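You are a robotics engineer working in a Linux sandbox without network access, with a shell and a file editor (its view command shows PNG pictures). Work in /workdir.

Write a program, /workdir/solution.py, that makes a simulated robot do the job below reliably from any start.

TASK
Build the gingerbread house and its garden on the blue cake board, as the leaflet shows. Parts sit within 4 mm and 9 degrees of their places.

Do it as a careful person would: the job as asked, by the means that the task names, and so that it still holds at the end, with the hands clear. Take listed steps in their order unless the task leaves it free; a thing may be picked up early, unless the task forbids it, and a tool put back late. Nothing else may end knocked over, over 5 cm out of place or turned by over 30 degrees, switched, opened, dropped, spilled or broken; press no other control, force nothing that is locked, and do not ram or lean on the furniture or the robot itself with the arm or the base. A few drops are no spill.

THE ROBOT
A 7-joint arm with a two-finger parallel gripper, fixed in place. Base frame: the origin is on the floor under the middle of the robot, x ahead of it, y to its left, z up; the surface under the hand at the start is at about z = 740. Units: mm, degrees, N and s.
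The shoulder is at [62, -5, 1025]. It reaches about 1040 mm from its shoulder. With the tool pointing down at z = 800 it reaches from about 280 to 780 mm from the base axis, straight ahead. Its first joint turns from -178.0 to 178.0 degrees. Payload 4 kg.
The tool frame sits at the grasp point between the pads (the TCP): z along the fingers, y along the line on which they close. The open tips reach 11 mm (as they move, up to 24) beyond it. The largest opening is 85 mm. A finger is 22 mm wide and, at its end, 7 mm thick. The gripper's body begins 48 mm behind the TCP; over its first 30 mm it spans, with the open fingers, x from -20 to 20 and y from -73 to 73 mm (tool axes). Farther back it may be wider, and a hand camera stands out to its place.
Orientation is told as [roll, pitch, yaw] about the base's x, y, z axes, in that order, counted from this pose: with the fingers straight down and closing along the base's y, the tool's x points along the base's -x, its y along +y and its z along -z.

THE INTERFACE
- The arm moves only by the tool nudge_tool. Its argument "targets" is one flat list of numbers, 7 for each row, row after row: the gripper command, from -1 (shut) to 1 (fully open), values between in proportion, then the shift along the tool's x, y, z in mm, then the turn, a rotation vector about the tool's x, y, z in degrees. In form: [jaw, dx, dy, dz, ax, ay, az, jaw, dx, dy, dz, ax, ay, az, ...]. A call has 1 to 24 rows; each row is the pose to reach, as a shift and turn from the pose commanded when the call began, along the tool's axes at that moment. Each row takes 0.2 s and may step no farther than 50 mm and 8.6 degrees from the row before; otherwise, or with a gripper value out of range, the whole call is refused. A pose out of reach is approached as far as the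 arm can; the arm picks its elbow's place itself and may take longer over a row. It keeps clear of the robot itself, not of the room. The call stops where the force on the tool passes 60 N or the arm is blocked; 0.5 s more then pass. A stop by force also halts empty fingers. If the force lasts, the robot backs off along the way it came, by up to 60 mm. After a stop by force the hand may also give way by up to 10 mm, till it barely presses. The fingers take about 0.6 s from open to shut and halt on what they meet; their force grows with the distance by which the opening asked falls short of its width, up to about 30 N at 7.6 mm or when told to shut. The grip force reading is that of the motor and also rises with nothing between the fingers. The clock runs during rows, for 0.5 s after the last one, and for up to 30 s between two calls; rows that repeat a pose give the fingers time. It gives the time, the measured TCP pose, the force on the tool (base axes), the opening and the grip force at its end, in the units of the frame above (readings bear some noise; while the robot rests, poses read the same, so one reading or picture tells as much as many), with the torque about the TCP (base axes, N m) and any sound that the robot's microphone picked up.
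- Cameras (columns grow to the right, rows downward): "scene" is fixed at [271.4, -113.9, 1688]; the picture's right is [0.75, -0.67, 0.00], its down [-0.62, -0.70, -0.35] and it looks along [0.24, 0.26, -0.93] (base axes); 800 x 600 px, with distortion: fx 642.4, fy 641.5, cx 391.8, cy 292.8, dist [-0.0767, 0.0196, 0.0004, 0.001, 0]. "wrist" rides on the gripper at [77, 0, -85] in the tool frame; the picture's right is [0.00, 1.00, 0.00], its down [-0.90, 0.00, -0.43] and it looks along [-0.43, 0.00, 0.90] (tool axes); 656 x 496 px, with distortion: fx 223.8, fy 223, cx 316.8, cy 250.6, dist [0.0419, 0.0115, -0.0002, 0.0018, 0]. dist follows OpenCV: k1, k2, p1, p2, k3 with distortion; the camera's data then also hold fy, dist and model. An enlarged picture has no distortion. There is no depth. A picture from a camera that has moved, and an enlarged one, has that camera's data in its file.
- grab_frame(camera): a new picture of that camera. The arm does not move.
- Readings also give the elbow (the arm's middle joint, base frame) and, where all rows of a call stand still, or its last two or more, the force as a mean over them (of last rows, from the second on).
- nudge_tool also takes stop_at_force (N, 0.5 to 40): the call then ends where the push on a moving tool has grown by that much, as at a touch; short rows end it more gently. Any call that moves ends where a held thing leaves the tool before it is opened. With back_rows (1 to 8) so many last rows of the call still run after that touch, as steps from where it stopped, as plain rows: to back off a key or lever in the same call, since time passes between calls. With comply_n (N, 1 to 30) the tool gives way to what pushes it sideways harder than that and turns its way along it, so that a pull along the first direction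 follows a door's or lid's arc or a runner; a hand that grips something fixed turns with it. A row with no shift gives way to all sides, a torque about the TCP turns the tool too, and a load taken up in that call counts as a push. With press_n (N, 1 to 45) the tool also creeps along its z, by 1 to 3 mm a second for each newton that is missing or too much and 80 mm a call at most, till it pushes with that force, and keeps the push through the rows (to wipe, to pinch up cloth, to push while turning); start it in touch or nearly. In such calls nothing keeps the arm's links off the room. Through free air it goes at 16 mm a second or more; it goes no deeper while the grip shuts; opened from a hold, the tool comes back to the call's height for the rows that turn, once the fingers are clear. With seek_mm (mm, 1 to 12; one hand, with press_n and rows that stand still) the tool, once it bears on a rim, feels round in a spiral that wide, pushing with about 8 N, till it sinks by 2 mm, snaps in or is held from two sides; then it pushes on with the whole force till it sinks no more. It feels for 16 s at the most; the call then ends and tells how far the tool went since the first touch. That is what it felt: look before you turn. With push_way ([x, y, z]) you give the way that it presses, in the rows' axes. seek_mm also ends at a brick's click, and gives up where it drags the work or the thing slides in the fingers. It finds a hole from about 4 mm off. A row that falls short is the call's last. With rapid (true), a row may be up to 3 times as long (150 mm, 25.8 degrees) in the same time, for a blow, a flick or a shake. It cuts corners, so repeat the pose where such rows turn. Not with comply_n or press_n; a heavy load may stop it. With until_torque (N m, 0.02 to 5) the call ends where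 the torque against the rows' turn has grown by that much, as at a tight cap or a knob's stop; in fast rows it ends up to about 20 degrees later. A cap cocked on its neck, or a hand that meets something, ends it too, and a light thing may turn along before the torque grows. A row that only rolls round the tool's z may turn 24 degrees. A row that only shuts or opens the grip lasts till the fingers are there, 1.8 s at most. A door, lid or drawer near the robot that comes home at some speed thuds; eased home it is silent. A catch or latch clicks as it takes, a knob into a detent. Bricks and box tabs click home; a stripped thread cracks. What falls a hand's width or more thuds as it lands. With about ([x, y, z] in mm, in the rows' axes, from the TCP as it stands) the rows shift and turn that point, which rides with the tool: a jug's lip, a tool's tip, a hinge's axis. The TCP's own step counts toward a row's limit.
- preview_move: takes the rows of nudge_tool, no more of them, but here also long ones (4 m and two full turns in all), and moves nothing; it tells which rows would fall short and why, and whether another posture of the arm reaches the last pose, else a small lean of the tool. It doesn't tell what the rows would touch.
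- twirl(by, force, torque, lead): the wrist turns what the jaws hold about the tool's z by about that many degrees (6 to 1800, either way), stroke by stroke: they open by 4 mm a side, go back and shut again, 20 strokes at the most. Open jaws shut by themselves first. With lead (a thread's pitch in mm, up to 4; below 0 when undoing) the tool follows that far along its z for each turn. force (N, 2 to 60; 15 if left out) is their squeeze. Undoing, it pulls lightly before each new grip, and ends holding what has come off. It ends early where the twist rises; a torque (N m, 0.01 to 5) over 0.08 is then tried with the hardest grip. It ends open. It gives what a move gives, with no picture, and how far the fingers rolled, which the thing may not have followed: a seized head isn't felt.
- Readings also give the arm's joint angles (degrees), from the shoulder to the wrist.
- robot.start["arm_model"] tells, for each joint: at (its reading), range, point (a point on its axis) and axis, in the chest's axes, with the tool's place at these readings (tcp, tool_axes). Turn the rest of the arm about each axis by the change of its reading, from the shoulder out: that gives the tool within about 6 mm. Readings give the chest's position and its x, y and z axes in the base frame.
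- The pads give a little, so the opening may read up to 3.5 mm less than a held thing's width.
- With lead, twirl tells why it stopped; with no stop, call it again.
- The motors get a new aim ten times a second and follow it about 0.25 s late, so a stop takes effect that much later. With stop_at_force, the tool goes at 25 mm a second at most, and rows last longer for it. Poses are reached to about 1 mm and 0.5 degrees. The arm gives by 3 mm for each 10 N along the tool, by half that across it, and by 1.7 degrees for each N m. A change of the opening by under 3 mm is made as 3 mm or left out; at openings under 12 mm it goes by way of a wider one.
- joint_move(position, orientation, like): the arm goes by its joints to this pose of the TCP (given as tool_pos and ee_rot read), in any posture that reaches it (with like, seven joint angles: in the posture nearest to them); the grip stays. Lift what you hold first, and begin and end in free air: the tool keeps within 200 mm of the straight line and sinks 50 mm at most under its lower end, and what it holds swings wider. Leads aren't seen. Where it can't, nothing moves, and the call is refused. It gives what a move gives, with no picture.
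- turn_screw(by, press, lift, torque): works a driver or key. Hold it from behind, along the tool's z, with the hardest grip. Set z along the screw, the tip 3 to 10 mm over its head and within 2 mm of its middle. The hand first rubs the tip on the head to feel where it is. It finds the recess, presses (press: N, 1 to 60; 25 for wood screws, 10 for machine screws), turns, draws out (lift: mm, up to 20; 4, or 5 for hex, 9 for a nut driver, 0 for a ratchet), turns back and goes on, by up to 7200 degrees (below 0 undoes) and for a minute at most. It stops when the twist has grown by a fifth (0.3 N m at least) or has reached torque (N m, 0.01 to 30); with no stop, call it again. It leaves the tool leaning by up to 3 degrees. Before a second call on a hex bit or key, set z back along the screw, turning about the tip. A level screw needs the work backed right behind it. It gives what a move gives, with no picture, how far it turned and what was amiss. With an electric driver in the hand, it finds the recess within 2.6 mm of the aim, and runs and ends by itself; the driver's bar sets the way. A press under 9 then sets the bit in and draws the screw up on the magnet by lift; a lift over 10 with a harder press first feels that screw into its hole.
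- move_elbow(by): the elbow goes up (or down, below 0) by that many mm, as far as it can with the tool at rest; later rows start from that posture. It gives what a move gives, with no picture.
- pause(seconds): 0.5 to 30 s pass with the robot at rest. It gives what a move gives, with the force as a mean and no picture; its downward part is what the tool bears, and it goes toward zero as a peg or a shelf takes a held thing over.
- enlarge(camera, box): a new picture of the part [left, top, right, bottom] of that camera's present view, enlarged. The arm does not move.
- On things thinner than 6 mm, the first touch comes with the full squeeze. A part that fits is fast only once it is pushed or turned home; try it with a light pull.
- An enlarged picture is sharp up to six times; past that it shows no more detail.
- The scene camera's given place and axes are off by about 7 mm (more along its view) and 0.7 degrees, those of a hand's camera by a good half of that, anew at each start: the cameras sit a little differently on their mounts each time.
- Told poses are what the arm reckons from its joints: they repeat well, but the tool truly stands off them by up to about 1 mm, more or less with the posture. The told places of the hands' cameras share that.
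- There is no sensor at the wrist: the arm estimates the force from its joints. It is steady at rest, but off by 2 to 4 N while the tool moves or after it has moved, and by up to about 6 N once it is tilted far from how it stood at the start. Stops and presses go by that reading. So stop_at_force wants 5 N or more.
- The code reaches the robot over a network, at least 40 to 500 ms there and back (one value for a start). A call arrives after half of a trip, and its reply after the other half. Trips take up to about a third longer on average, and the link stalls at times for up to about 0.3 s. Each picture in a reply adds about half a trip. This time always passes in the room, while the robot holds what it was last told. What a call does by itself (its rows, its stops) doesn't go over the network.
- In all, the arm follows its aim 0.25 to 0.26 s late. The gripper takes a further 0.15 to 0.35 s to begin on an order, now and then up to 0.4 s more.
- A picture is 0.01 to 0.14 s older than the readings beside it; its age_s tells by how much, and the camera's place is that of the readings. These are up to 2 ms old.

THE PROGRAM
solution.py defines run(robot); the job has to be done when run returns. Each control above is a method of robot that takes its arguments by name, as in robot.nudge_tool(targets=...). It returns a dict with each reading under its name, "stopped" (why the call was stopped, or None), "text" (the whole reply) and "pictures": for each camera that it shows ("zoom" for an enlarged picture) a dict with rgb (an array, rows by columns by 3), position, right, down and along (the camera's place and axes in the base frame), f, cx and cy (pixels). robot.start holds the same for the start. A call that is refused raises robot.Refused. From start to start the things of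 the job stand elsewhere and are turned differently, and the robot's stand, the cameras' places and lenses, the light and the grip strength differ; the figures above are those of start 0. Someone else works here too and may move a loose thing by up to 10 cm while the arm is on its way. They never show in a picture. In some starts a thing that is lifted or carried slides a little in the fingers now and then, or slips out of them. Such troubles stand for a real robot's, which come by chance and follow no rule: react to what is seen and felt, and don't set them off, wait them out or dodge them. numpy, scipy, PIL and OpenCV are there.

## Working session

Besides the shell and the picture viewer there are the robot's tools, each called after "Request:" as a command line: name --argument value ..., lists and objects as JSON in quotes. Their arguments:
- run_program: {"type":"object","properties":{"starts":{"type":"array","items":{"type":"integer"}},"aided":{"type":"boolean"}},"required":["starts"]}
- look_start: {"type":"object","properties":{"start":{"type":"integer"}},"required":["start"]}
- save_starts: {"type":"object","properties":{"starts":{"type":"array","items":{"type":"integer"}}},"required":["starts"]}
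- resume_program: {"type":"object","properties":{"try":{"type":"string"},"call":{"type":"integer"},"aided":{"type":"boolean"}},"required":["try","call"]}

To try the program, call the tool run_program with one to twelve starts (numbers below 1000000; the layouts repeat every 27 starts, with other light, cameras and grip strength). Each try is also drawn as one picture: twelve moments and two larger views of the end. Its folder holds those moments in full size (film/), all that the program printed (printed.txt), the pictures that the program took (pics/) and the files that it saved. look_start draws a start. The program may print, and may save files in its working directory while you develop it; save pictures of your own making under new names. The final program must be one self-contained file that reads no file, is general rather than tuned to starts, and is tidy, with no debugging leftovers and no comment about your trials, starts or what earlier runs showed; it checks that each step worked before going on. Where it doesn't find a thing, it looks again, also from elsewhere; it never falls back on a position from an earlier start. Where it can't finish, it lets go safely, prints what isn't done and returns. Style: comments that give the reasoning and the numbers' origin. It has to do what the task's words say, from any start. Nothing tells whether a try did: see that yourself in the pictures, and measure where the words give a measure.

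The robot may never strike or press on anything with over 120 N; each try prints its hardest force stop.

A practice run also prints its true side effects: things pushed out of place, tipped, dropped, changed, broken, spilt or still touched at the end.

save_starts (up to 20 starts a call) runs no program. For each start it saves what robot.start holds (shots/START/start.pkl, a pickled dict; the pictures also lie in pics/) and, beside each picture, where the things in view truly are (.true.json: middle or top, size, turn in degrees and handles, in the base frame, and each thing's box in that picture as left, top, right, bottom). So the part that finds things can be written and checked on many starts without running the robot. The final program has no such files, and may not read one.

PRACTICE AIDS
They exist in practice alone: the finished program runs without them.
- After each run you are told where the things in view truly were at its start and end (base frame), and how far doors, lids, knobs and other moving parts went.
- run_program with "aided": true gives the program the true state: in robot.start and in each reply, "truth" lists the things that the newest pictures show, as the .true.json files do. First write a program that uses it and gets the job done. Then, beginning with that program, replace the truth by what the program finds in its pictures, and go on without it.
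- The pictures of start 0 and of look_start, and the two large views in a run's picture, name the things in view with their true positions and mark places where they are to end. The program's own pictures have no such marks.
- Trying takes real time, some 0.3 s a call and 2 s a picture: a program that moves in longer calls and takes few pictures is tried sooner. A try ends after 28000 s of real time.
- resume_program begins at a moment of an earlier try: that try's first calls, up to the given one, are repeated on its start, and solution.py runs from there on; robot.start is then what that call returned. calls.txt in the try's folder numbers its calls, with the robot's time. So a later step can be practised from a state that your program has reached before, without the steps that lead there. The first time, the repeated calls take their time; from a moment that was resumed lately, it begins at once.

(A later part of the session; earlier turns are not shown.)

```bash
cd /workdir; cat src/d_arm.py src/e_parts.py
```

```text
from c_vision import *  # DEV

# ------------------------------------------------------------------ the arm

DOWN = pose(y=180)     # the tool's axes when its told orientation is zero


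class Setback(Exception):
    """A step didn't go as planned; the job can go on after another look."""


# A fit or a search that has nothing to work on fails in the arithmetic, which is a setback too.
TROUBLE = (Setback, ValueError, IndexError, cv2.error)


class Chain:
    """The arm's kinematics, from the model that the robot gives at the start."""

    def __init__(self, start):
        model = start["arm_model"]
        chest = np.eye(4)
        chest[:3, :3], chest[:3, 3] = np.transpose(start["chest axes"]), start["chest position"]
        self.at = np.radians(model["at"])
        # Some room is kept to each limit, as the robot picks its elbow's place itself.
        self.low, self.high = (np.radians(model["range"]) + np.radians([8, -8])).T
        self.axes, self.points = unit(np.array(model["axis"]) @ chest[:3, :3].T), apply(chest, model["point"])
        self.tool = np.eye(4)
        self.tool[:3, :3] = Rotation.from_matrix(chest[:3, :3] @ np.transpose(model["tool_axes"])).as_matrix()
        self.tool[:3, 3] = apply(chest, model["tcp"])
        self.shoulder = np.r_[self.points[0, :2], self.points[1, 2]]
        self.crossers = np.array([np.cross(np.eye(3), axis) for axis in self.axes])

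    def forward(self, q):
        """For rows of joint angles: the tool's poses, and each joint's axis and a point on it."""
        R, t = np.tile(np.eye(3), (len(q), 1, 1)), np.zeros((len(q), 3))
        axes, points = np.empty((2, len(q), 7, 3))
        for j, K in enumerate(self.crossers):
            axes[:, j], points[:, j] = R @ self.axes[j], R @ self.points[j] + t
            turn = (q[:, j] - self.at[j])[:, None, None]
            R = R @ (np.eye(3) + np.sin(turn) * K + (1 - np.cos(turn)) * (K @ K))
            t = points[:, j] - R @ self.points[j]
        T = np.tile(np.eye(4), (len(q), 1, 1))
        T[:, :3, :3], T[:, :3, 3] = R @ self.tool[:3, :3], R @ self.tool[:3, 3] + t
        return T, axes, points

    def stretch(self, T):
        """How far beyond its range each pose takes the wrist: within 728 mm of the
        shoulder (the straight arm has 735) and 250 mm clear of the robot's axis."""
        wrist = T[..., :3, 3] - WRIST_LENGTH * T[..., :3, 2]
        return np.maximum(np.linalg.norm(wrist - self.shoulder, axis=-1) - 728,
                          250 - np.linalg.norm(wrist[..., :2], axis=-1))

    def drawn_in(self, T):
        """The poses, moved level toward the robot as far as it takes to reach them easily."""
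        wrist = T[..., :3, 3] - WRIST_LENGTH * T[..., :3, 2] - self.shoulder
        most = np.sqrt((715 ** 2 - wrist[..., 2:] ** 2).clip(0))
        out = wrist * [1, 1, 0]
        return shifted(T, -unit(out) * (np.linalg.norm(out, axis=-1, keepdims=True) - most).clip(0))

    def solve(self, T, roll=150, slack=0):
        """Joint angles with the elbow up for each pose, and whether they reach it with
        the last joint within roll degrees of its middle and the wrist within slack of its range."""
        T = np.reshape(T, (-1, 4, 4))
        wrist = T[:, :3, 3] - WRIST_LENGTH * T[:, :3, 2] - self.shoulder
        q = np.tile(np.radians([0, 35, 0, 75, 0, 70, 0]), (len(T), 1))
        q[:, 0] = np.arctan2(wrist[:, 1], wrist[:, 0])
        for k in range(30):
            F, axes, points = self.forward(q)
            if k == 0:
                D = np.swapaxes(F[:, :3, :3], 1, 2) @ T[:, :3, :3]
                q[:, 6] = -np.arctan2(D[:, 1, 0] - D[:, 0, 1], D[:, 0, 0] + D[:, 1, 1])
                continue
            # 300 mm of shift weigh as much as a radian of turn.
            turn = Rotation.from_matrix(T[:, :3, :3] @ np.swapaxes(F[:, :3, :3], 1, 2)).as_rotvec()
            error = np.c_[(T[:, :3, 3] - F[:, :3, 3]) / 300, turn][..., None]
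            J = np.concatenate([np.cross(axes, F[:, None, :3, 3] - points) / 300, axes], 2)
            drift = np.zeros((len(T), 7, 1))
            drift[:, 2, 0] = -0.3 * q[:, 2] * (k < 22)
            Jt = np.swapaxes(J, 1, 2)
            step = (drift + J @ np.linalg.solve(Jt @ J + 1e-3 * np.eye(6), error - Jt @ drift))[..., 0]
            q += step * np.minimum(1, 0.4 / np.abs(step).max(1, keepdims=True).clip(1e-9))
            q[:, :6] = q[:, :6].clip(self.low[:6], self.high[:6])
            q[:, 6] = (q[:, 6] + np.pi) % (2 * np.pi) - np.pi
        reached = np.linalg.norm(error[..., 0], axis=1) * 300 < 1 + slack
        return q, reached & (np.abs(q[:, 6]) < np.radians(roll)) & (self.stretch(T) < slack)


class Arm:
    """The robot's controls, and what it last told of itself."""

    def __init__(self, robot):
        self.robot, self.chain = robot, Chain(robot.start)
        self.note(robot.start)
        self.asked = min(85.0, self.opening)
        self.lens = robot.start["pictures"]["wrist"]
        self.told_camera = inv(self.T) @ camera_pose(self.lens)
        self.mount, self.cast = np.eye(4), np.zeros(2)
        self.balks = 0            # how often the arm itself couldn't follow a path
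        self.cramped = False      # it is in a posture from which it couldn't go on

    @property
    def camera(self):
        """The hand camera's true pose in the tool frame."""
        return self.told_camera @ self.mount

    def note(self, reply, aim=None):
        """Keep the readings, and the commanded pose from which the next rows will count.

        The tool ends about 0.3 mm and 0.15 degrees off that pose, at random. Chasing this
        error only makes the arm hunt, so within three times as much the reading corrects
        the aim by a small share only. After a stop, the reading is all there is to go by.
        """
        roll, pitch, yaw = reply["ee_rot"]
        self.T = pose(reply["tool_pos"], roll, pitch, yaw) @ DOWN
        self.q = np.radians(reply["joint angles"])
        self.opening, self.squeeze = reply["opening"], reply["grasp_force"]
        self.stopped = reply.get("stopped")
        self.aim = self.T
        if aim is not None and not self.stopped:
            usual, kept = np.repeat([0.9, 0.45], 3), np.repeat([0.8, 0.93], 3)
            self.aim = self.T @ twist(untwist(inv(self.T) @ aim).clip(-usual, usual) * kept)
        log("   arm", reply, None if aim is None else untwist(inv(aim) @ self.T))  # DEV

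    def call(self, control, **arguments):
        try:
            return getattr(self.robot, control)(**arguments)
        except self.robot.Refused as refusal:
            raise Setback(f"{control} was refused: {refusal}") from refusal

    def send(self, poses, **options):
        rows = [[2 * self.asked / 85 - 1, *untwist(inv(self.aim) @ T)] for T in poses]
        self.note(self.call("nudge_tool", targets=np.ravel(rows).tolist(), **options), poses[-1])

    def follow(self, path, stride=40, **options):
        """Go through the poses in straight lines, at most stride mm and 7.5 degrees a row."""
        poses = [self.aim]
        for B in path:
            A = poses[-1]
            distance, turn = apart(A, B)
            rows = int(max(distance / stride, turn / 7.5)) + 1
            poses += [between(A, B, (k + 1) / rows) for k in range(rows)]
        # The first and last steps are halved, so as not to jolt what is held.
        poses[0] = between(poses[0], poses[1], 0.5)
        poses[-1:] = [between(poses[-2], poses[-1], 0.7), poses[-1], poses[-1]]
        for batch in np.array_split(poses, -(-len(poses) // 24)):
            self.send(batch, **options)
            if self.stopped and "blocked" not in self.stopped:
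                raise Setback(f"the arm was stopped: {self.stopped}")
            distance, turn = apart(self.T, batch[-1])
            if self.stopped or distance > 8 or turn > 1.5:
                self.balks, self.cramped = self.balks + 1, True
                raise Setback(f"the arm fell short of its aim: {self.stopped or 'no reason given'}")

    def raise_elbow(self):
        """Over many moves the elbow drifts to one side, which uses up the joints' range."""
        if abs(np.degrees(self.q[2])) > 30:
            with contextlib.suppress(Setback):
                self.note(self.call("move_elbow", by=200), self.aim)

    def unwind(self, T):
        """If the arm is cramped or wound far from its plain posture, go to T by the joints to end
        in that posture. For free air only. If that is refused, the arm works as it is."""
        plain = self.chain.solve([self.T, T])[0]
        if self.cramped or np.degrees(np.abs(self.q - plain[0])[:6].max()) > 45:
            self.cramped = False
            angles = Rotation.from_matrix((T @ DOWN)[:3, :3]).as_euler("xyz", degrees=True)
            with contextlib.suppress(Setback):
                self.note(self.call("joint_move", position=T[:3, 3].tolist(), orientation=angles.tolist(),
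                                    like=np.degrees(plain[1]).tolist()))

    def jaw(self, opening):
        self.asked = float(np.clip(opening, 0, 85))
        self.send([self.aim])

    def pinch(self, width, contact):
        """Close on a thing of this width with 2 to 5 N; False if it isn't what was expected.

        The pads' give keeps the squeeze that low while the opening asked lies 0.7 to 1 mm under
        the width. Beyond that come 20 N, which snap gingerbread, so the ask goes down in small
        steps. Changes of under 3 mm aren't made as asked, so each try starts from the open hand.
        """
        wide = self.asked
        for short, enough in zip(contact.steps, contact.enough):
            self.jaw(width - short)
            log("pinch", width, short, self.opening, self.squeeze)  # DEV
            if self.squeeze > enough:
                return abs(self.opening - width) < 2
            if self.stopped:
                break
            self.jaw(wide)
        return False

    def look(self, points, margin):
        """An enlarged hand picture of the part of the view that holds these points."""
        lens = self.lens
        p = apply(inv(self.T @ self.camera), points)
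        p = p[:, :2] / p[:, 2:].clip(20)
        p *= 1 + lens["dist"][0] * np.sum(p ** 2, 1, keepdims=True).clip(0, 3)
        uv = p * lens["f"] + (lens["cx"], lens["cy"])
        size = np.array(lens["rgb"].shape[1::-1])
        low, high = (uv.min(0) - margin).clip(0, size), (uv.max(0) + margin).clip(0, size)
        half = size / 2 * np.clip(((high - low) / size).max(), 1 / 5, 1)
        middle = ((low + high) / 2).clip(half, size - half)
        box = np.r_[middle - half, middle + half].round().astype(int)
        picture = self.call("enlarge", camera="wrist", box=box.tolist())["pictures"]["zoom"]
        view = View(picture, camera_pose(picture) @ self.mount, self.cast)
        record(view, picture, self)  # DEV
        return view
from d_arm import *  # DEV

# ------------------------------------------------------------------ the parts and the ways to hold them

# What the pads close on. steps tells by how much the opening asked falls short of the width,
# one try after the other; where the width between the pads is less sure, the tries begin
# earlier and go on longer. enough is the squeeze that will do at each try: at least 1.2 N, four
# times what empty fingers read. play is how far the part may turn in the fingers about the tool's
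# x, y and z.
Contact = collections.namedtuple("Contact", "steps enough play")
FACES = Contact((0.75, 0.85, 0.95), (1.7, 1.7, 1.2), (0.3, 0.4, 0.3))
ENDS = Contact(np.arange(-0.5, 2.7, 0.25), [1.7] * 12 + [1.2], (1, 4, 1))
# From 1 to 1.5 mm under the width the jaws go on shoving with their 20 N and hold little better for it.
# So a weak closing is made again, not deeper. The last resort lies well beyond, where the shove is brief.
BLOCK = Contact((0.9, 0.95, 0.95, 0.95, 0.95, 1.9), (1.7, 1.7, 1.7, 1.5, 1.2, 1.2), (0.5, 3, 0.5))
KNOB = Contact(BLOCK.steps, (2.2, 2.0, 1.8, 1.6, 1.2, 1.2), (1, 3, 3))     # it tapers, and a roof is heavy
BALL = Contact((2.0, 2.5, 3.0, 3.5), (1.7, 1.7, 1.7, 1.2), (3, 4, 3))      # boiled sugar takes a firmer grip
ROD = Contact((0.75, 1.25, 2.0), (1.7, 1.7, 1.2), (1, 3, 1))


class Grip:
    """The tool's pose in a part's frame, the width between the pads, and how much to avoid it."""

    def __init__(self, T, width, contact, cost, touch, spare):
        self.T, self.width, self.contact, self.cost = T, width, contact, cost
        self.wide = min(85, round(width + spare))     # the opening on the way in and out
        self.pivot = shifted(np.eye(4), touch)        # the middle of the contact, in the tool frame
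        self.blind = 0.0                              # a further cost where the part has to be aimed


def grips(point, closing, width, contact, tilts, bites, offsets=(0,), cost=0.0, way=-Z, spare=11):
    """Grips on a point, closing along an axis. The tool comes along way, tilted about that
    axis; its tips reach bite past the point, with the pads shifted sideways by offset."""
    found = []
    for y, tilt in itertools.product((closing, -closing), tilts):
        z = np.cos(np.radians(tilt)) * way + np.sin(np.radians(tilt)) * np.cross(y, way)
        axes = np.c_[np.cross(y, z), y, z]
        for bite, offset in itertools.product(bites, offsets):
            T, touch = np.eye(4), np.array([-offset, 0, tip(width) - bite])
            T[:3, :3], T[:3, 3] = axes, point - axes @ touch
            extra = (min(abs(tilt), 70) / 60) ** 2 + 0.3 * (bites[0] - bite) + 0.1 * abs(offset)
            found.append(Grip(T, width, contact, cost + extra, touch, spare))
    return found


def level_axes(step):
    return [pose(z=yaw)[:3, 0] for yaw in range(0, 180, step)]


def either_way(*tilts):
    return sorted({*tilts, *(-t for t in tilts)})


class Kind:
    """What like parts share.

    stances are the ways it can rest on a level surface (poses over that surface), steady those
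    in which it may be put down there, and edgewise the ways it can stand in a holder's slot.
    flips are the turns that leave it looking the same, and stages the heights over its place
    at which it is looked at on the way down.
    """

    def __init__(self, solid, ways_to_hold, stances, stages, turn=180, steady=None, edgewise=()):
        self.solid, self.grips, self.stances, self.stages = solid, ways_to_hold, stances, stages
        self.steady, self.edgewise = steady or stances, edgewise
        self.colour = solid.shapes[0].colour
        self.flips = np.array([pose(z=yaw) for yaw in range(0, 360, turn)])
        self.round, self.flat = turn < 90, solid.high[1] < THICK

    def plain(self, T):
        """The same pose, but for a round part turned about its stick till its y is level."""
        return T @ pose(z=np.degrees(np.arctan2(T[2, 1], T[2, 0]))) if self.round else T

    def tipped(self, T):
        """A pose, and the four that come of tipping the part by 6 degrees on its foot."""
        foot = pose(self.solid.low[2] * Z)
        lift = self.solid.high * np.sin(np.radians(6)) * (not self.round)
        tips = [pose(lift[0] * Z, y=turn) for turn in (-6, 6)] + [pose(lift[1] * Z, x=turn) for turn in (-6, 6)]
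        return [T] + [T @ foot @ tip @ inv(foot) for tip in tips]

    def error(self, T, goal):
        """The distance and the turn from a pose to a goal, whichever way round the part is.
        It is judged by its middle and its foot; a lollipop, which leans by up to 6 degrees in
        its socket, by its stick's lower half."""
        marks = [-0.75 * STICK * Z] if self.round else [self.solid.middle, 0 * Z]
        distance = np.linalg.norm(apply(T, marks) - apply(goal, marks), axis=1).max()
        if self.round:
            return distance, angle(T[:3, 2], goal[:3, 2])
        return distance, min(apart(T, goal @ flip)[1] for flip in self.flips)


def end_grips(point, width, way=-Z):
    """Grips across a plate's width, from a way along the plate or at a slant to it.
    Lying, it is only 7 mm high: slanted pads take it with their lower corners."""
    ends = (point, X, width, ENDS)
    return (grips(*ends, either_way(0, 12, 24), [7, 5], cost=2.5, way=way)
            + grips(*ends, either_way(35, 45, 55), [3, 2], [-8, 8], cost=2.5, way=way)
            + grips(*ends, either_way(90), [1.8], cost=2.5, way=way))


def askew_grips(width, thick):
    """Grips from the -z side across a plate that lies with one end raised, at its middle or beside
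    it. The pads meet two opposite edges; the rounded corner of one (4 mm in radius) takes the low edge.
    More than about 20 degrees askew, the edges would skid on them."""
    held = []
    for skew, beside in itertools.product(either_way(0, 7, 14, 21), either_way(0, 18)):
        closing, _, down = pose(y=skew)[:3, :3].T
        cos, sin = np.abs(closing[::2])
        edge = (0, beside, thick / 2) + down * (width * sin - thick * cos) / 2
        held += grips(edge, closing, width * cos + thick * sin, ENDS, either_way(0, 35, 50), [4, 3, 2], [-7, 7],
                      cost=4 + abs(beside) / 6, way=down)
    return held


def plate_kind(solid, height, bites, across=None, stages=(28, 15)):
    """A plate is held by its faces at this height. Where that can't be done, it is held by
    its ends: across gives the height and the width there. The last stage clears the rails
    (9.5 mm high) or the parts between which it goes down."""
    held = grips(height * Z, Y, THICK, FACES, either_way(0, 15, 30, 45, 55, 65), bites)
    if across:
        held += end_grips(across[0] * Z, across[1])
    standing, lying = np.eye(4), pose((0, 0, THICK / 2), x=90)
    return Kind(solid, held, [standing, lying], stages, steady=[lying], edgewise=[standing])


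@lru_cache(maxsize=None)
def lollipop_grips():
    """The head can be held from any side but the stick's; in a tight spot, with the pads off
    its middle and only 3 mm to spare on each side. The stick serves to fetch it out of a corner."""
    held = [g for axis in level_axes(15) for g in grips(0 * Z, axis, 22, BALL, [0], [8])]
    for lean, around, roll in itertools.product((20, 35, 45, 55, 80, 100, 120), range(0, 360, 30), range(0, 180, 15)):
        _, closing, back = (pose(y=lean, z=around) @ pose(z=roll))[:3, :3].T
        # The pads meet either the band round the head or the ball beside it. More than 18 degrees
        # off the band's plane, its edge may skid on them till the ball takes over, with that much less squeeze.
        width = 2 * max(10.1, 11 * np.hypot(*closing[:2]) + 2.6 * abs(closing[2]))
        skid = (width - 20.2) * (abs(closing[2]) > np.sin(np.radians(18)))
        head, cost = (0 * Z, closing, width, BALL, [0]), (min(lean, 50) / 60) ** 2 + 3 * skid
        held += grips(*head, [8, 5], cost=cost, way=-back)
        held += grips(*head, [5], [0, -6, 6], cost + 2, -back, spare=6)
    # To be aimed at its socket, the stick's end must not be behind a finger or the head as the
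    # camera sees it; it comes out from behind the head at 14 degrees off the stick's line. Nor must
    # the stick be seen side on, which hides its lean toward the camera.
    ends = apply(inv([grip.T for grip in held]), [(x, y, -STICK) for x in (-2, 2) for y in (-2, 2)])
    hidden = fingers(22).hides(ends.reshape(-1, 3), np.array(CAMERA, float), -1).reshape(len(held), -1)
    for grip, share in zip(held, hidden.mean(1)):
        sight = angle(apply(grip.T, CAMERA), Z)
        grip.blind = 8 * share + min(((24 - sight).clip(0) / 4) ** 2, 8) + ((sight - 48).clip(0) / 10) ** 2
    for along, around in itertools.product((25, 35, 45), range(0, 360, 30)):
        back, closing, _ = pose(z=around)[:3, :3].T
        for grip in grips(-along * Z, closing, 4, ROD, either_way(0, 12, 25, 40), [4, 2.5], cost=6, way=-back):
            grip.blind = np.inf
            held.append(grip)
    return held


def lollipop_kind(colour):
    # Lying, it rests on its head and on the end of its stick.
    stances = [pose((0, 0, 11), y=90 - np.degrees(np.arcsin(9 / STICK)))]
    return Kind(lollipop(colour), lollipop_grips(), stances, [34, 21], turn=15)


def chimney_kind():
    ways = (BLOCK, either_way(0, 20, 35, 45, 55, 70, 90, 110, 125, 135, 160, 180), [8, 5], [0, -5, 5])
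    held = grips(23 * Z, Y, 22, *ways) + grips(23 * Z, X, 32, *ways, cost=0.5)
    stances = [np.eye(4), pose((0, 0, 11), x=90), pose((0, 0, 16), y=90), pose((0, 0, 36.5), x=180)]
    return Kind(CHIMNEY, held, stances, [28, 15])


def roof_kind():
    """A roof is laid on by its knob. One that has fallen on the knob is first taken like
    a plate and stood on edge in a slot, where the knob can be had from above at a slant."""
    held, middle, width = [], ROOF_THICK / 2 * Z, 2 * ROOF.high[0]
    for way in (X, -X, Y, -Y):
        # The finger tips stay 5 mm short of the knob.
        edge = middle - way * (ROOF.high - 10)
        held += grips(edge, Z, ROOF_THICK, FACES, either_way(0, 15, 30), [11, 8], cost=2, way=way)
    held += end_grips(middle, width, Y) + end_grips(middle, width, -Y) + askew_grips(width, ROOF_THICK)
    for grip in held:
        grip.blind = np.inf
    for axis in level_axes(30):
        knob = (17 * Z, axis, 17.7, KNOB)
        held += grips(*knob, either_way(0, 15, 30), [7.5, 5.5, 3.5])
        held += grips(*knob, either_way(45), [5.5, 3.5], [-4, 4], cost=2)
    # Upside down, it rests on the knob's rim and on a long or a short edge.
    stances = [np.eye(4), pose((0, 0, 23.7), y=180 - 32.7), pose((0, 0, 25.2), x=180 - 21.3)]
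    edgewise = [pose(height * Z, x=90, z=facing) @ pose(-middle, z=spin)
                for height, spin in zip(ROOF.high, (90, 0)) for facing in (0, 180)]
    return Kind(ROOF, held, stances, [26, 13], steady=stances[:1], edgewise=edgewise)


# A side piece has only 1.4 mm to spare at each gable, and a corner that caught on one would
# lever it over. Turned by 28 degrees it has 3.8 mm. It is turned back once it is 10 mm down
# between them, where a touch only nudges them apart.
SIDELONG = [[pose(83 * Z, z=turn), pose(52 * Z, z=turn), pose(52 * Z), pose(49 * Z)] for turn in (-28, 28)]


def corner_first(half):
    """The ways into a slot with a block (7.4 mm high) at each end, for a plate with a foot of
    this half length. There is only 1.4 mm to spare, and a corner that lands on a block swings
    farther onto it. So one corner goes down first, 2 mm inside, and is slid up to its block,
    which leaves all the room to the other one."""
    ways = []
    for end in (-1, 1):
        corner = pose(end * half * X)
        tipped = corner @ pose(y=end * np.degrees(np.arcsin(6.5 / (2 * half)))) @ inv(corner)
        way = [shifted(tipped, (end * x, 0, z)) for x, z in ((-2, 12), (-2, 3.5), (1.2, 3.5))]
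        way.append(pose((end * 1.2, 0, 2)))
        # A repeated pose keeps the lagging arm from cutting a corner.
        ways.append(np.repeat(way, 2, 0))
    return ways


class Thing:
    """A solid with its pose, once found, and the thing that it rests on and moves with."""

    def __init__(self, name, solid):
        self.name, self.solid, self.T, self.base = name, solid, None, None

    def under(self, points, margin=0.0):
        """Which points a slab lies under, if it were wider by a margin on all sides."""
        return np.all(np.abs(apply(inv(self.T), points)[:, :2]) < self.solid.high[:2] + margin, 1)


class Part(Thing):
    """goal is its place on the board, and entries are the ways into that place, if it isn't
    straight down. It comes packed at rest on its holder. guides are the parts that it has to
    fit, follows tells along which of the board's axes, and last is where it was before it was missed."""

    def __init__(self, name, kind, goal, holder, rest, entries=()):
        super().__init__(name, kind.solid)
        self.kind, self.goal, self.holder, self.rest, self.entries = kind, goal, holder, rest, entries
        self.guides, self.follows, self.last = [], None, None


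def kit(slotted, flat):
    """The parts in the leaflet's order."""
    window, door = (plate_kind(solid, 89, [12, 9]) for solid in (WINDOW, DOOR))
    side, roof = plate_kind(SIDE, 52, [11, 8], (31, 69), [98, 85]), roof_kind()
    forked = plate_kind(FORKED, 53, [11, 8], (28.2, 48.6))
    # The pads must stay above the forked half's prongs, which reach 66 mm.
    pointed = plate_kind(POINTED, 75, [6.5, 4], (28.2, 48.6), [80, 41])
    figure, fence = plate_kind(FIGURE, 54, [11, 8], (40.7, 50)), plate_kind(FENCE, 22, [8, 6], (19, 64))
    # A roof lies on the slopes with its lower edge 1.2 mm short of the gables' hooks.
    eave = pose((GABLE[5][0], 0, GABLE[5][1]), y=PITCH) @ pose((-34.6 - 1.2, 0, 0))
    # The chimney's notch, 12.3 mm deep, sits 1.5 mm above where the roofs' upper faces would meet.
    ridge = GABLE[6][1] + ROOF_THICK / np.cos(np.radians(PITCH)) + 1.5 - 12.3
    head = pose((0, 0, STICK))
    parts = [
        Part("window gable", window, BACK, slotted, SLOTS[5], corner_first(50)),
        Part("door gable", door, FRONT, slotted, SLOTS[6], corner_first(50)),
        Part("left side piece", side, WALLS[0], slotted, SLOTS[0], SIDELONG),
        Part("right side piece", side, WALLS[1], slotted, SLOTS[1], SIDELONG),
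        Part("left roof", roof, HOUSE @ pose(z=180) @ eave, flat, ROOF_RESTS[0]),
        Part("right roof", roof, HOUSE @ eave, flat, ROOF_RESTS[1]),
        Part("chimney", chimney_kind(), HOUSE @ pose((0, 0, ridge)), flat, pose((135, 0, 0), z=90)),
        Part("forked tree half", forked, TREE, slotted, SLOTS[3], corner_first(29)),
        Part("pointed tree half", pointed, TREE @ pose(z=90), slotted, SLOTS[4]),
        Part("red lollipop", lollipop_kind("red"), SOCKETS[0] @ head, flat, STICK_RESTS[0] @ head),
        Part("yellow lollipop", lollipop_kind("yellow"), SOCKETS[1] @ head, flat, STICK_RESTS[1] @ head),
        Part("figure", figure, FIGURE_SLOT, slotted, SLOTS[2], corner_first(19)),
        Part("left fence", fence, FENCE_SLOTS[0], flat, FENCE_RESTS[0], corner_first(32)),
        Part("right fence", fence, FENCE_SLOTS[1], flat, FENCE_RESTS[1], corner_first(32)),
    ]
    gables, sides, tops, tree = parts[:2], parts[2:4], parts[4:7], parts[7:9]
    for group, guides, follows in ((sides, gables, Y), (tops, gables, X), (tree[1:], tree[:1], X + Y)):
        for part in group:
            part.guides, part.follows = guides, follows
    return parts
```

```bash
cd /workdir; cat src/h_planner.py src/i_builder.py
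```

```text
from g_finder import *  # DEV

# ------------------------------------------------------------------ choosing how to hold a part

STANDOFF = pose((0, 0, -45))    # where the open hand waits, from the pose of a grip
STEEPEST = 67                   # beyond this tilt the wrist would come down on the table
REGRIP = 4                      # the cost of putting a part down for a new grip
AWKWARD = 20                    # the cost beyond which it may pay to move a neighbour first
DEAREST = 50                    # the cost beyond which a move isn't worth trying


def tightness(gap):
    """The cost of passing things by so many mm; poses are known to about one."""
    return np.where(gap > 1.2, ((5 - gap) / 2.5) ** 2, np.inf)


def lean(tools):
    return angle(tools[..., :3, 2], -Z)


class Move:
    """A grip, and where the part is to go with it: a pose in the frame of a base."""

    def __init__(self, cost, grip=None, base=None, place=None):
        self.cost, self.grip, self.base, self.place = cost, grip, base, place

    def __bool__(self):
        """A move without a grip stands for none at all, at the most that one may cost."""
        return self.grip is not None


class Planner:
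    """Weighs the grips that suit both ends of a move. Costs are plain numbers, about 1
    for each thing that is rather awkward, and infinite for what can't be done."""

    def __init__(self, bench):
        self.bench, self.arm = bench, bench.arm
        self.failures = collections.Counter()

    def effort(self, tools, lift):
        """What it costs the arm to work at these poses, stand off from them and lift."""
        chain, tilt = self.arm.chain, lean(tools)
        # The camera should look down on the work, not along the table.
        glance = angle(apply(tools, [(0, 0, 40)])[:, 0] - (tools @ self.arm.camera)[:, :3, 3], -Z)
        cost = (tilt / 50) ** 2 + ((tilt - 48).clip(0) / 7) ** 2 + ((glance - 35).clip(0) / 25) ** 2
        cost[tilt > STEEPEST] = np.inf
        left = np.isfinite(cost)
        if left.any():
            poses = np.concatenate([shifted(tools[left], lift * Z), tools[left], tools[left] @ STANDOFF])
            q, reached = chain.solve(poses, roll=168)
            bend, roll = np.degrees(q[:, 5:]).T
            # The arm is least exact when its elbow or its wrist is straight.
            strain = (1.5 + chain.stretch(poses) / 25).clip(0) ** 2 + (1.5 - np.abs(bend) / 12).clip(0) ** 2
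            # The last joint stops at 175 degrees, and how far it has to turn also depends on the elbow.
            strain += (roll / 150) ** 6 + ((np.abs(roll) - 145).clip(0) / 7) ** 2
            cost[left] += np.where(reached, strain, np.inf).reshape(3, -1).mean(0)
        return cost

    def crowding(self, part, T, grip):
        """What it costs to have the hand so near to things, with the part at T: open on its
        way in and out, and shut on its way up and down."""
        bench, tool = self.bench, T @ grip.T
        others = bench.around(part)
        opened = [tool @ shifted(np.eye(4), share * STANDOFF[:3, 3]) for share in (0, 0.2, 0.45, 0.7, 1)]
        opened += [shifted(opened[-1], height * Z) for height in (20, 45, 80)]
        shut = [shifted(tool, height * Z) for height in (0, 10, 25, 50, 80)]
        hand = apply(np.array(opened), hand_points(grip.wide)).reshape(-1, 3)
        gap = min(room(hand, others + [(part.solid, T)]),
                  room(apply(np.array(shut), hand_points(round(grip.width))).reshape(-1, 3), others))
        # Off the board and the holders, nothing is known of what lies about.
        low = hand[(hand[:, 2] < CLUTTER) & (np.linalg.norm(hand - T[:3, 3], axis=1) > 50)]
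        for slab in bench.slabs:
            low = low[~slab.under(low, 15)]
        return tightness(gap) + (CLUTTER - low[:, 2].min(initial=CLUTTER)) / 15

    def holds(self, part, T):
        """The ways to take a part that rests at T, best first: for each the least that it can
        cost, the grip, and a function that works out the full cost, which is slow."""
        ways = part.kind.grips
        ways = [g for g, tilt in zip(ways, lean(T @ np.array([g.T for g in ways]))) if tilt < STEEPEST]
        if not ways:
            return []
        # The finger tips alone rule out most grips in a tight spot. Shut, they may only touch the part.
        tools, own = T @ np.array([g.T for g in ways]), [(part.solid, T)]
        opened = apply(tools, [finger_tips(g.wide) for g in ways])
        shut = apply(np.array([g.T for g in ways]), [finger_tips(round(g.width)) for g in ways])
        tight = tightness(room(opened, self.bench.around(part) + own))
        tight[part.solid.distance(shut, 1).min(-1) < -1.2] = np.inf
        costs = np.array([g.cost + self.failures[part, g] for g in ways])
        best = np.argsort(costs + tight)[:500]
        costs[best] += self.effort(tools[best], 30)
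        found = [(costs[i] + tight[i], ways[i], lru_cache(lambda i=i: costs[i] + self.crowding(part, T, ways[i])))
                 for i in best if np.isfinite(costs[i] + tight[i])]
        return sorted(found, key=lambda hold: hold[0])

    def choose(self, part, holds, base, place, limit):
        """The cheapest move under a limit that takes a part to a place with one of the holds."""
        places = place @ part.kind.flips
        ends, best = base.T @ places, Move(limit)
        # Each term can only add to the cost, so the slow ones are left out where it is too high already.
        for least, grip, full in holds:
            if least >= best.cost - 0.1:
                break
            blind = grip.blind if base is self.bench.board else 0
            if lean(ends @ grip.T).min() < STEEPEST and least + blind < best.cost - 0.1 > full() + blind:
                costs = full() + blind + self.effort(ends @ grip.T, part.kind.stages[0] + 5)
                for j in np.argsort(costs):
                    if costs[j] < best.cost - 0.1:
                        option = Move(costs[j] + self.crowding(part, ends[j], grip), grip, base, places[j])
                        best = min(best, option, key=lambda move: move.cost)
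        return best

    def stopovers(self, part):
        """Free places to put a part down, as (base, place): the holders' slots, and the top
        of the flat holder, if possible its middle."""
        bench, kind = self.bench, part.kind

        def free(base, places):
            return [(base, S) for S in places if room(surface(part.solid, base.T @ S), bench.around(part, base)) > 4]

        found, skin = [], part.solid.skin(2)[0]
        for x in (10, 70, -45):
            if len(found) < 6:
                places = spun(part.solid.middle * [1, 1, 0], [x * X], 45, kind.steady)
                found += free(bench.flat, [shifted(S, -apply(S, skin)[:, 2].min() * Z) for S in places])
        for base, slots in ((bench.flat, FENCE_RESTS), (bench.slotted, SLOTS)):
            found = free(base, [slot @ S for slot in slots for S in kind.edgewise]) + found
        return found

    def present_holds(self, part):
        return [(0.0, self.bench.grip, lambda: 0.0)] if self.bench.held else self.holds(part, part.T)

    def plan(self, part, limit=DEAREST):
        """The next move for a part: to its place if one grip can do that, or else to a
        stopover from which another grip can. Its cost is that of the whole way."""
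        board, holds = self.bench.board, self.present_holds(part)
        move = self.choose(part, holds, board, part.goal, limit)
        for base, place in self.stopovers(part) if move.cost > 2 * REGRIP else []:
            first = self.choose(part, holds, base, place, move.cost - REGRIP)
            if first:
                onward = self.holds(part, base.T @ place)
                second = self.choose(part, onward, board, part.goal, move.cost - REGRIP - first.cost)
                if second:
                    move = first
                    move.cost += REGRIP + second.cost
        move and log("plan", part.name, move.cost, move.base.name, "w", move.grip.width, "tilts", *[lean(T @ move.grip.T) for T in (part.T, move.base.T @ move.place)])  # DEV
        return move

    def aside(self, part, limit=DEAREST):
        """The easiest move that takes a part out of the way."""
        holds, move = self.present_holds(part), Move(limit)
        for base, place in self.stopovers(part):
            move = self.choose(part, holds, base, place, move.cost) or move
        return move

    def loose(self, part):
        """The other parts that aren't built in yet, nearest first."""
        bench = self.bench
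        parts = [p for p in bench.parts if p is not part and p.T is not None and not bench.in_place(p)]
        return sorted(parts, key=lambda p: apart(p.T, part.T)[0])

    def blocker(self, part):
        """A loose part that is where this one is to go, or None."""
        points = apply(self.bench.board.T @ part.goal, part.solid.skin(3)[0])
        return next((p for p in self.loose(part) if p.solid.distance(apply(inv(p.T), points), 5).min() < 1.5), None)

    def hindrance(self, part, cost):
        """A loose part nearby without which this one's move would cost much less, or None."""
        for other in self.loose(part)[:3] if cost > AWKWARD else []:
            T, other.T = other.T, None
            freed = self.plan(part, cost - 2 * REGRIP)
            other.T = T
            if freed and self.aside(other, cost - 2 * REGRIP):
                return other
        return None

    def entry(self, part, target):
        """The tool's poses along that way into the held part's place which suits the arm best."""
        bench, chain = self.bench, self.arm.chain

        def cost(tools):
            q, reached = chain.solve(tools, roll=170)
            hand = apply(tools, hand_points(round(bench.grip.width))).reshape(-1, 3)
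            return not reached.all(), -min(room(hand, bench.around()), 3), np.abs(q[:, 5:] - [1.2, 0]).max(0).sum()

        return min((target @ np.array(way) @ inv(bench.in_hand) for way in part.entries), key=cost, default=[])
from h_planner import *  # DEV

# ------------------------------------------------------------------ building

TOUCH = 8.0        # N; the force reading itself wanders by up to 4 N while the arm moves
HOLDING = 0.45     # N; empty fingers read 0.3 N at most, and a gentle grip may relax to under 1 N
TRIES = 16         # moves, setbacks and recoveries allowed for one part


class Builder:
    def __init__(self, robot):
        self.arm = Arm(robot)
        self.bench = Bench(self.arm)
        self.finder, self.planner = Finder(self.bench), Planner(self.bench)
        self.jolted = False       # the held part may have shifted in the fingers
        self.doubts = collections.Counter()
        self.checked = False      # nothing has been touched since the last look at everything

    def take(self, part, grip):
        """Check on a part from just before it, and pick it up."""
        arm, bench = self.arm, self.bench
        arm.asked = grip.wide
        bench.travel(part.T @ grip.T @ STANDOFF)
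        view = bench.look(bounds(part.solid, part.T, 15))
        seen = self.finder.confirm(part, view)
        log("take", true_off(part, part.T))  # DEV
        show("take " + part.name, [view], [(part.solid, part.T)])  # DEV
        if not seen:
            part.base = None
            raise Setback("it isn't where it was")
        tool = part.T @ grip.T
        bench.grip, part.base = grip, None
        self.jolted = self.checked = False
        arm.follow([tool @ STANDOFF @ pose(15 * Z), tool], 10, stop_at_force=TOUCH)
        if not arm.pinch(grip.width, grip.contact):
            raise Setback("the fingers didn't close on it")
        bench.held, bench.trued = part, False
        bench.gripped = bench.in_hand = inv(arm.T) @ part.T

    def target(self, part, move):
        """Where the part is to go. If it has to fit other parts, it follows them as they stand, 55 mm up."""
        place = move.place
        if move.base is self.bench.board and part.guides:
            offsets = [apply(inv(move.base.T) @ g.T, 55 * Z) - apply(g.goal, 55 * Z) for g in part.guides]
            place = shifted(place, np.mean(offsets, 0).clip(-2.5, 2.5) * part.follows)
        return move.base.T @ place

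    def aim(self, part, move, height):
        """The tool's pose that has the held part so high over its place."""
        return shifted(self.target(part, move), height * Z) @ inv(self.bench.in_hand)

    def sight(self, part, move):
        """Measure the held part and its place in one picture, so that the camera's errors cancel."""
        bench, finder = self.bench, self.finder
        place = move.base.T @ move.place
        view = bench.look(np.r_[bounds(part.solid, place, 25), bounds(part.solid, self.arm.T @ bench.in_hand)])
        seen = finder.check_hold(view)
        if self.arm.squeeze < HOLDING:
            raise Setback("it has slipped out of the fingers")
        # A part that can't be made out is taken anew, unless that has been tried before.
        if not seen and move.base is bench.board and self.doubts[part] < 2:
            show("put " + part.name, [view], [], bench)  # DEV
            self.doubts[part] += 1
            self.jolted = True
            raise Setback("it doesn't sit in the fingers as it did")
        if move.base is bench.board:
            if not finder.check_board(view, place):
                raise Setback("the board isn't where it was")
            for guide in part.guides:
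                finder.confirm(guide, view, (0.7, 0.25, 0.2, 0.25, 0.2, 0.25), 0.8)
        show("put " + part.name, [view], [(BOARD, bench.board.T)] + [(p.solid, p.T) for p in part.guides], bench)  # DEV

    def probe(self, part, move):
        """Put a lollipop's stick 8 mm into its socket, and see that it has gone in. One that
        stands on the rim pushes the head up through the fingers with too little force to be felt."""
        arm, bench = self.arm, self.bench
        if not bench.trued:
            raise Setback("it has shifted in the fingers")
        arm.follow([self.aim(part, move, SOCKET_TOP - 8)], 6, stop_at_force=TOUCH)
        self.check_push()
        if not bench.trued:
            self.jolted = True
            raise Setback("it has missed its socket")

    def look_at_load(self):
        bench = self.bench
        return bench.look(bounds(bench.held.solid, self.arm.T @ bench.in_hand, 15))

    def check_push(self):
        view = self.look_at_load()
        self.finder.check_hold(view, pushed=True)
        show("push", [view], [], self.bench)  # DEV

    def put(self, part, move):
        """Bring the held part down on its place, looking on the way, and see how it stands there."""
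        arm, bench = self.arm, self.bench
        high, low = part.kind.stages
        planting = move.base is bench.board and part.kind.round
        if planting:
            bench.travel(bench.backdrop(self.aim(part, move, high)))
            self.finder.true_stick(self.look_at_load())
        bench.travel(self.aim(part, move, high))
        self.sight(part, move)
        heights = [high - 2, low]
        for _ in range(3):
            arm.follow([self.aim(part, move, h) for h in heights], 10, stop_at_force=TOUCH)
            self.sight(part, move)
            distance, turn = apart(arm.T @ bench.in_hand, shifted(self.target(part, move), low * Z))
            log("off by", distance, turn)  # DEV
            if distance < 2 and turn < 2:
                break
            heights = [low]
        path = [self.aim(part, move, low - 1)]
        if planting:
            arm.follow(path, 6, stop_at_force=TOUCH)
            self.probe(part, move)
            path = []
        elif move.base is bench.board:
            path += list(self.planner.entry(part, self.target(part, move)))
        try:
            arm.follow([*path, self.aim(part, move, 0.3)], 6, stop_at_force=TOUCH)
        except Setback:
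            # A touch this near to the seat is only the part arriving there.
            if apart(arm.T, self.aim(part, move, 0))[0] > 3:
                raise
        part.T = arm.T @ bench.in_hand
        log("seated", *part.kind.error(part.T, move.base.T @ move.place))  # DEV
        self.let_go()
        self.finder.study(part, [bench.look(bounds(part.solid, part.T, 25))])
        log("left", *part.kind.error(part.T, move.base.T @ move.place), true_err(part, bench))  # DEV

    def let_go(self):
        arm, bench = self.arm, self.bench
        arm.jaw(bench.grip.wide)
        bench.held = bench.grip = None
        arm.follow([arm.aim @ STANDOFF], 15)

    def recover(self):
        """After a setback: get the hand clear, and see how things stand."""
        arm, bench = self.arm, self.bench
        if bench.held:
            # The arm stops where a part falls out. If it hasn't, the part was never lifted.
            last = arm.T @ bench.in_hand if arm.stopped else bench.held.T
            if arm.stopped:
                self.jolted = True
                self.check_push()
            arm.send([arm.aim])
            if arm.squeeze < HOLDING:
                bench.held.last, bench.held.T = last, None
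                self.let_go()
        elif bench.grip:
            self.let_go()
        self.finder.take_stock()
        self.checked = not bench.held

    def locate(self, part):
        if part.T is None:
            self.finder.seek(part)
        if part.base is not part.holder:
            self.finder.study(part)

    def carry(self, part, move):
        if not move:
            raise Setback(f"no grip can move the {part.name}")
        # A grip that has been tried is a little less welcome the next time.
        self.planner.failures[part, move.grip] += 1
        if not self.bench.held:
            self.take(part, move.grip)
        self.put(part, move)

    def advance(self, part):
        """Make the next move with a part that isn't known to be in its place."""
        bench, planner = self.bench, self.planner
        if not bench.held:
            self.locate(part)
        blocker = planner.blocker(part)
        if bench.held:
            # Put down, it can be measured well and be taken anew.
            due = part is self.undone()[0] and not (self.jolted or blocker)
            self.carry(part, due and planner.plan(part) or planner.aside(part))
        elif not bench.in_place(part):
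            move = None if blocker else planner.plan(part)
            other = blocker or planner.hindrance(part, move.cost)
            if other is None:
                # Where no whole way is in sight, any move may open one.
                self.carry(part, move or planner.aside(part))
            else:
                self.locate(other)
                if not bench.in_place(other):
                    self.carry(other, planner.aside(other))
        if bench.in_place(part):
            part.base = bench.board

    def undone(self):
        bench = self.bench
        return [p for p in bench.parts if p.base is not bench.board or not bench.in_place(p)]

    def survey(self):
        for attempt in range(3):
            try:
                return self.finder.survey()
            except TROUBLE as trouble:
                log("SETBACK survey", trouble)  # DEV
                if attempt == 2:
                    raise
                print(f"looking again: {trouble}")

    def build(self):
        """Work through the leaflet's steps, always on the first part that isn't in its place.
        The job is done when a last look from above, with the hand clear, finds none."""
        if STATE: self.survey = lambda: resume_state(self)  # DEV
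        self.survey()
        if MODE == "drop": drop_test(self)  # DEV
        if MODE == "flip": flip_test(self)  # DEV
        if MODE in ("survey", "lolli"): return {"survey": survey_only, "lolli": lolli_test}[MODE](self)  # DEV
        tries, shaken = collections.Counter(), False
        while self.undone() or not self.checked:
            part = self.bench.held or next(iter(self.undone()), None)
            tries[part] += 1
            if tries[part] > TRIES:
                raise Setback("too many setbacks")
            try:
                if shaken or part is None:
                    self.recover()
                    shaken = False
                else:
                    self.advance(part)
            except TROUBLE as trouble:
                print(f"{part.name if part else 'last look'}: {trouble}")
                log("SETBACK", part and part.name, trouble)  # DEV
                shaken = True

    def give_up(self):
        """Put down what is in the hand, if need be just where it is, and move the hand up."""
        arm, bench = self.arm, self.bench
        if bench.held:
            with contextlib.suppress(*TROUBLE):
                self.carry(bench.held, self.planner.aside(bench.held))
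        if bench.held:
            lowest = apply(arm.T, bench.moving_points())[:, 2].min()
            with contextlib.suppress(Setback):
                arm.follow([shifted(arm.aim, (TABLE_TOP - lowest) * Z)], 6, stop_at_force=TOUCH)
        with contextlib.suppress(Setback):
            if bench.grip:
                self.let_go()
            arm.follow([arm.chain.drawn_in(shifted(arm.aim, 80 * Z))])


def run(robot):
    robot = Tape(robot) if type(robot).__name__ not in ("Replay", "Fake") else robot  # DEV
    builder = Builder(robot)
    _state["builder"], _state["bench"] = builder, builder.bench  # DEV
    try:
        builder.build()
        print("All parts are in their places.")
    except TROUBLE as trouble:
        builder.give_up()
        print(f"Stopped: {trouble}. Not in place: {', '.join(p.name for p in builder.undone())}.")
```

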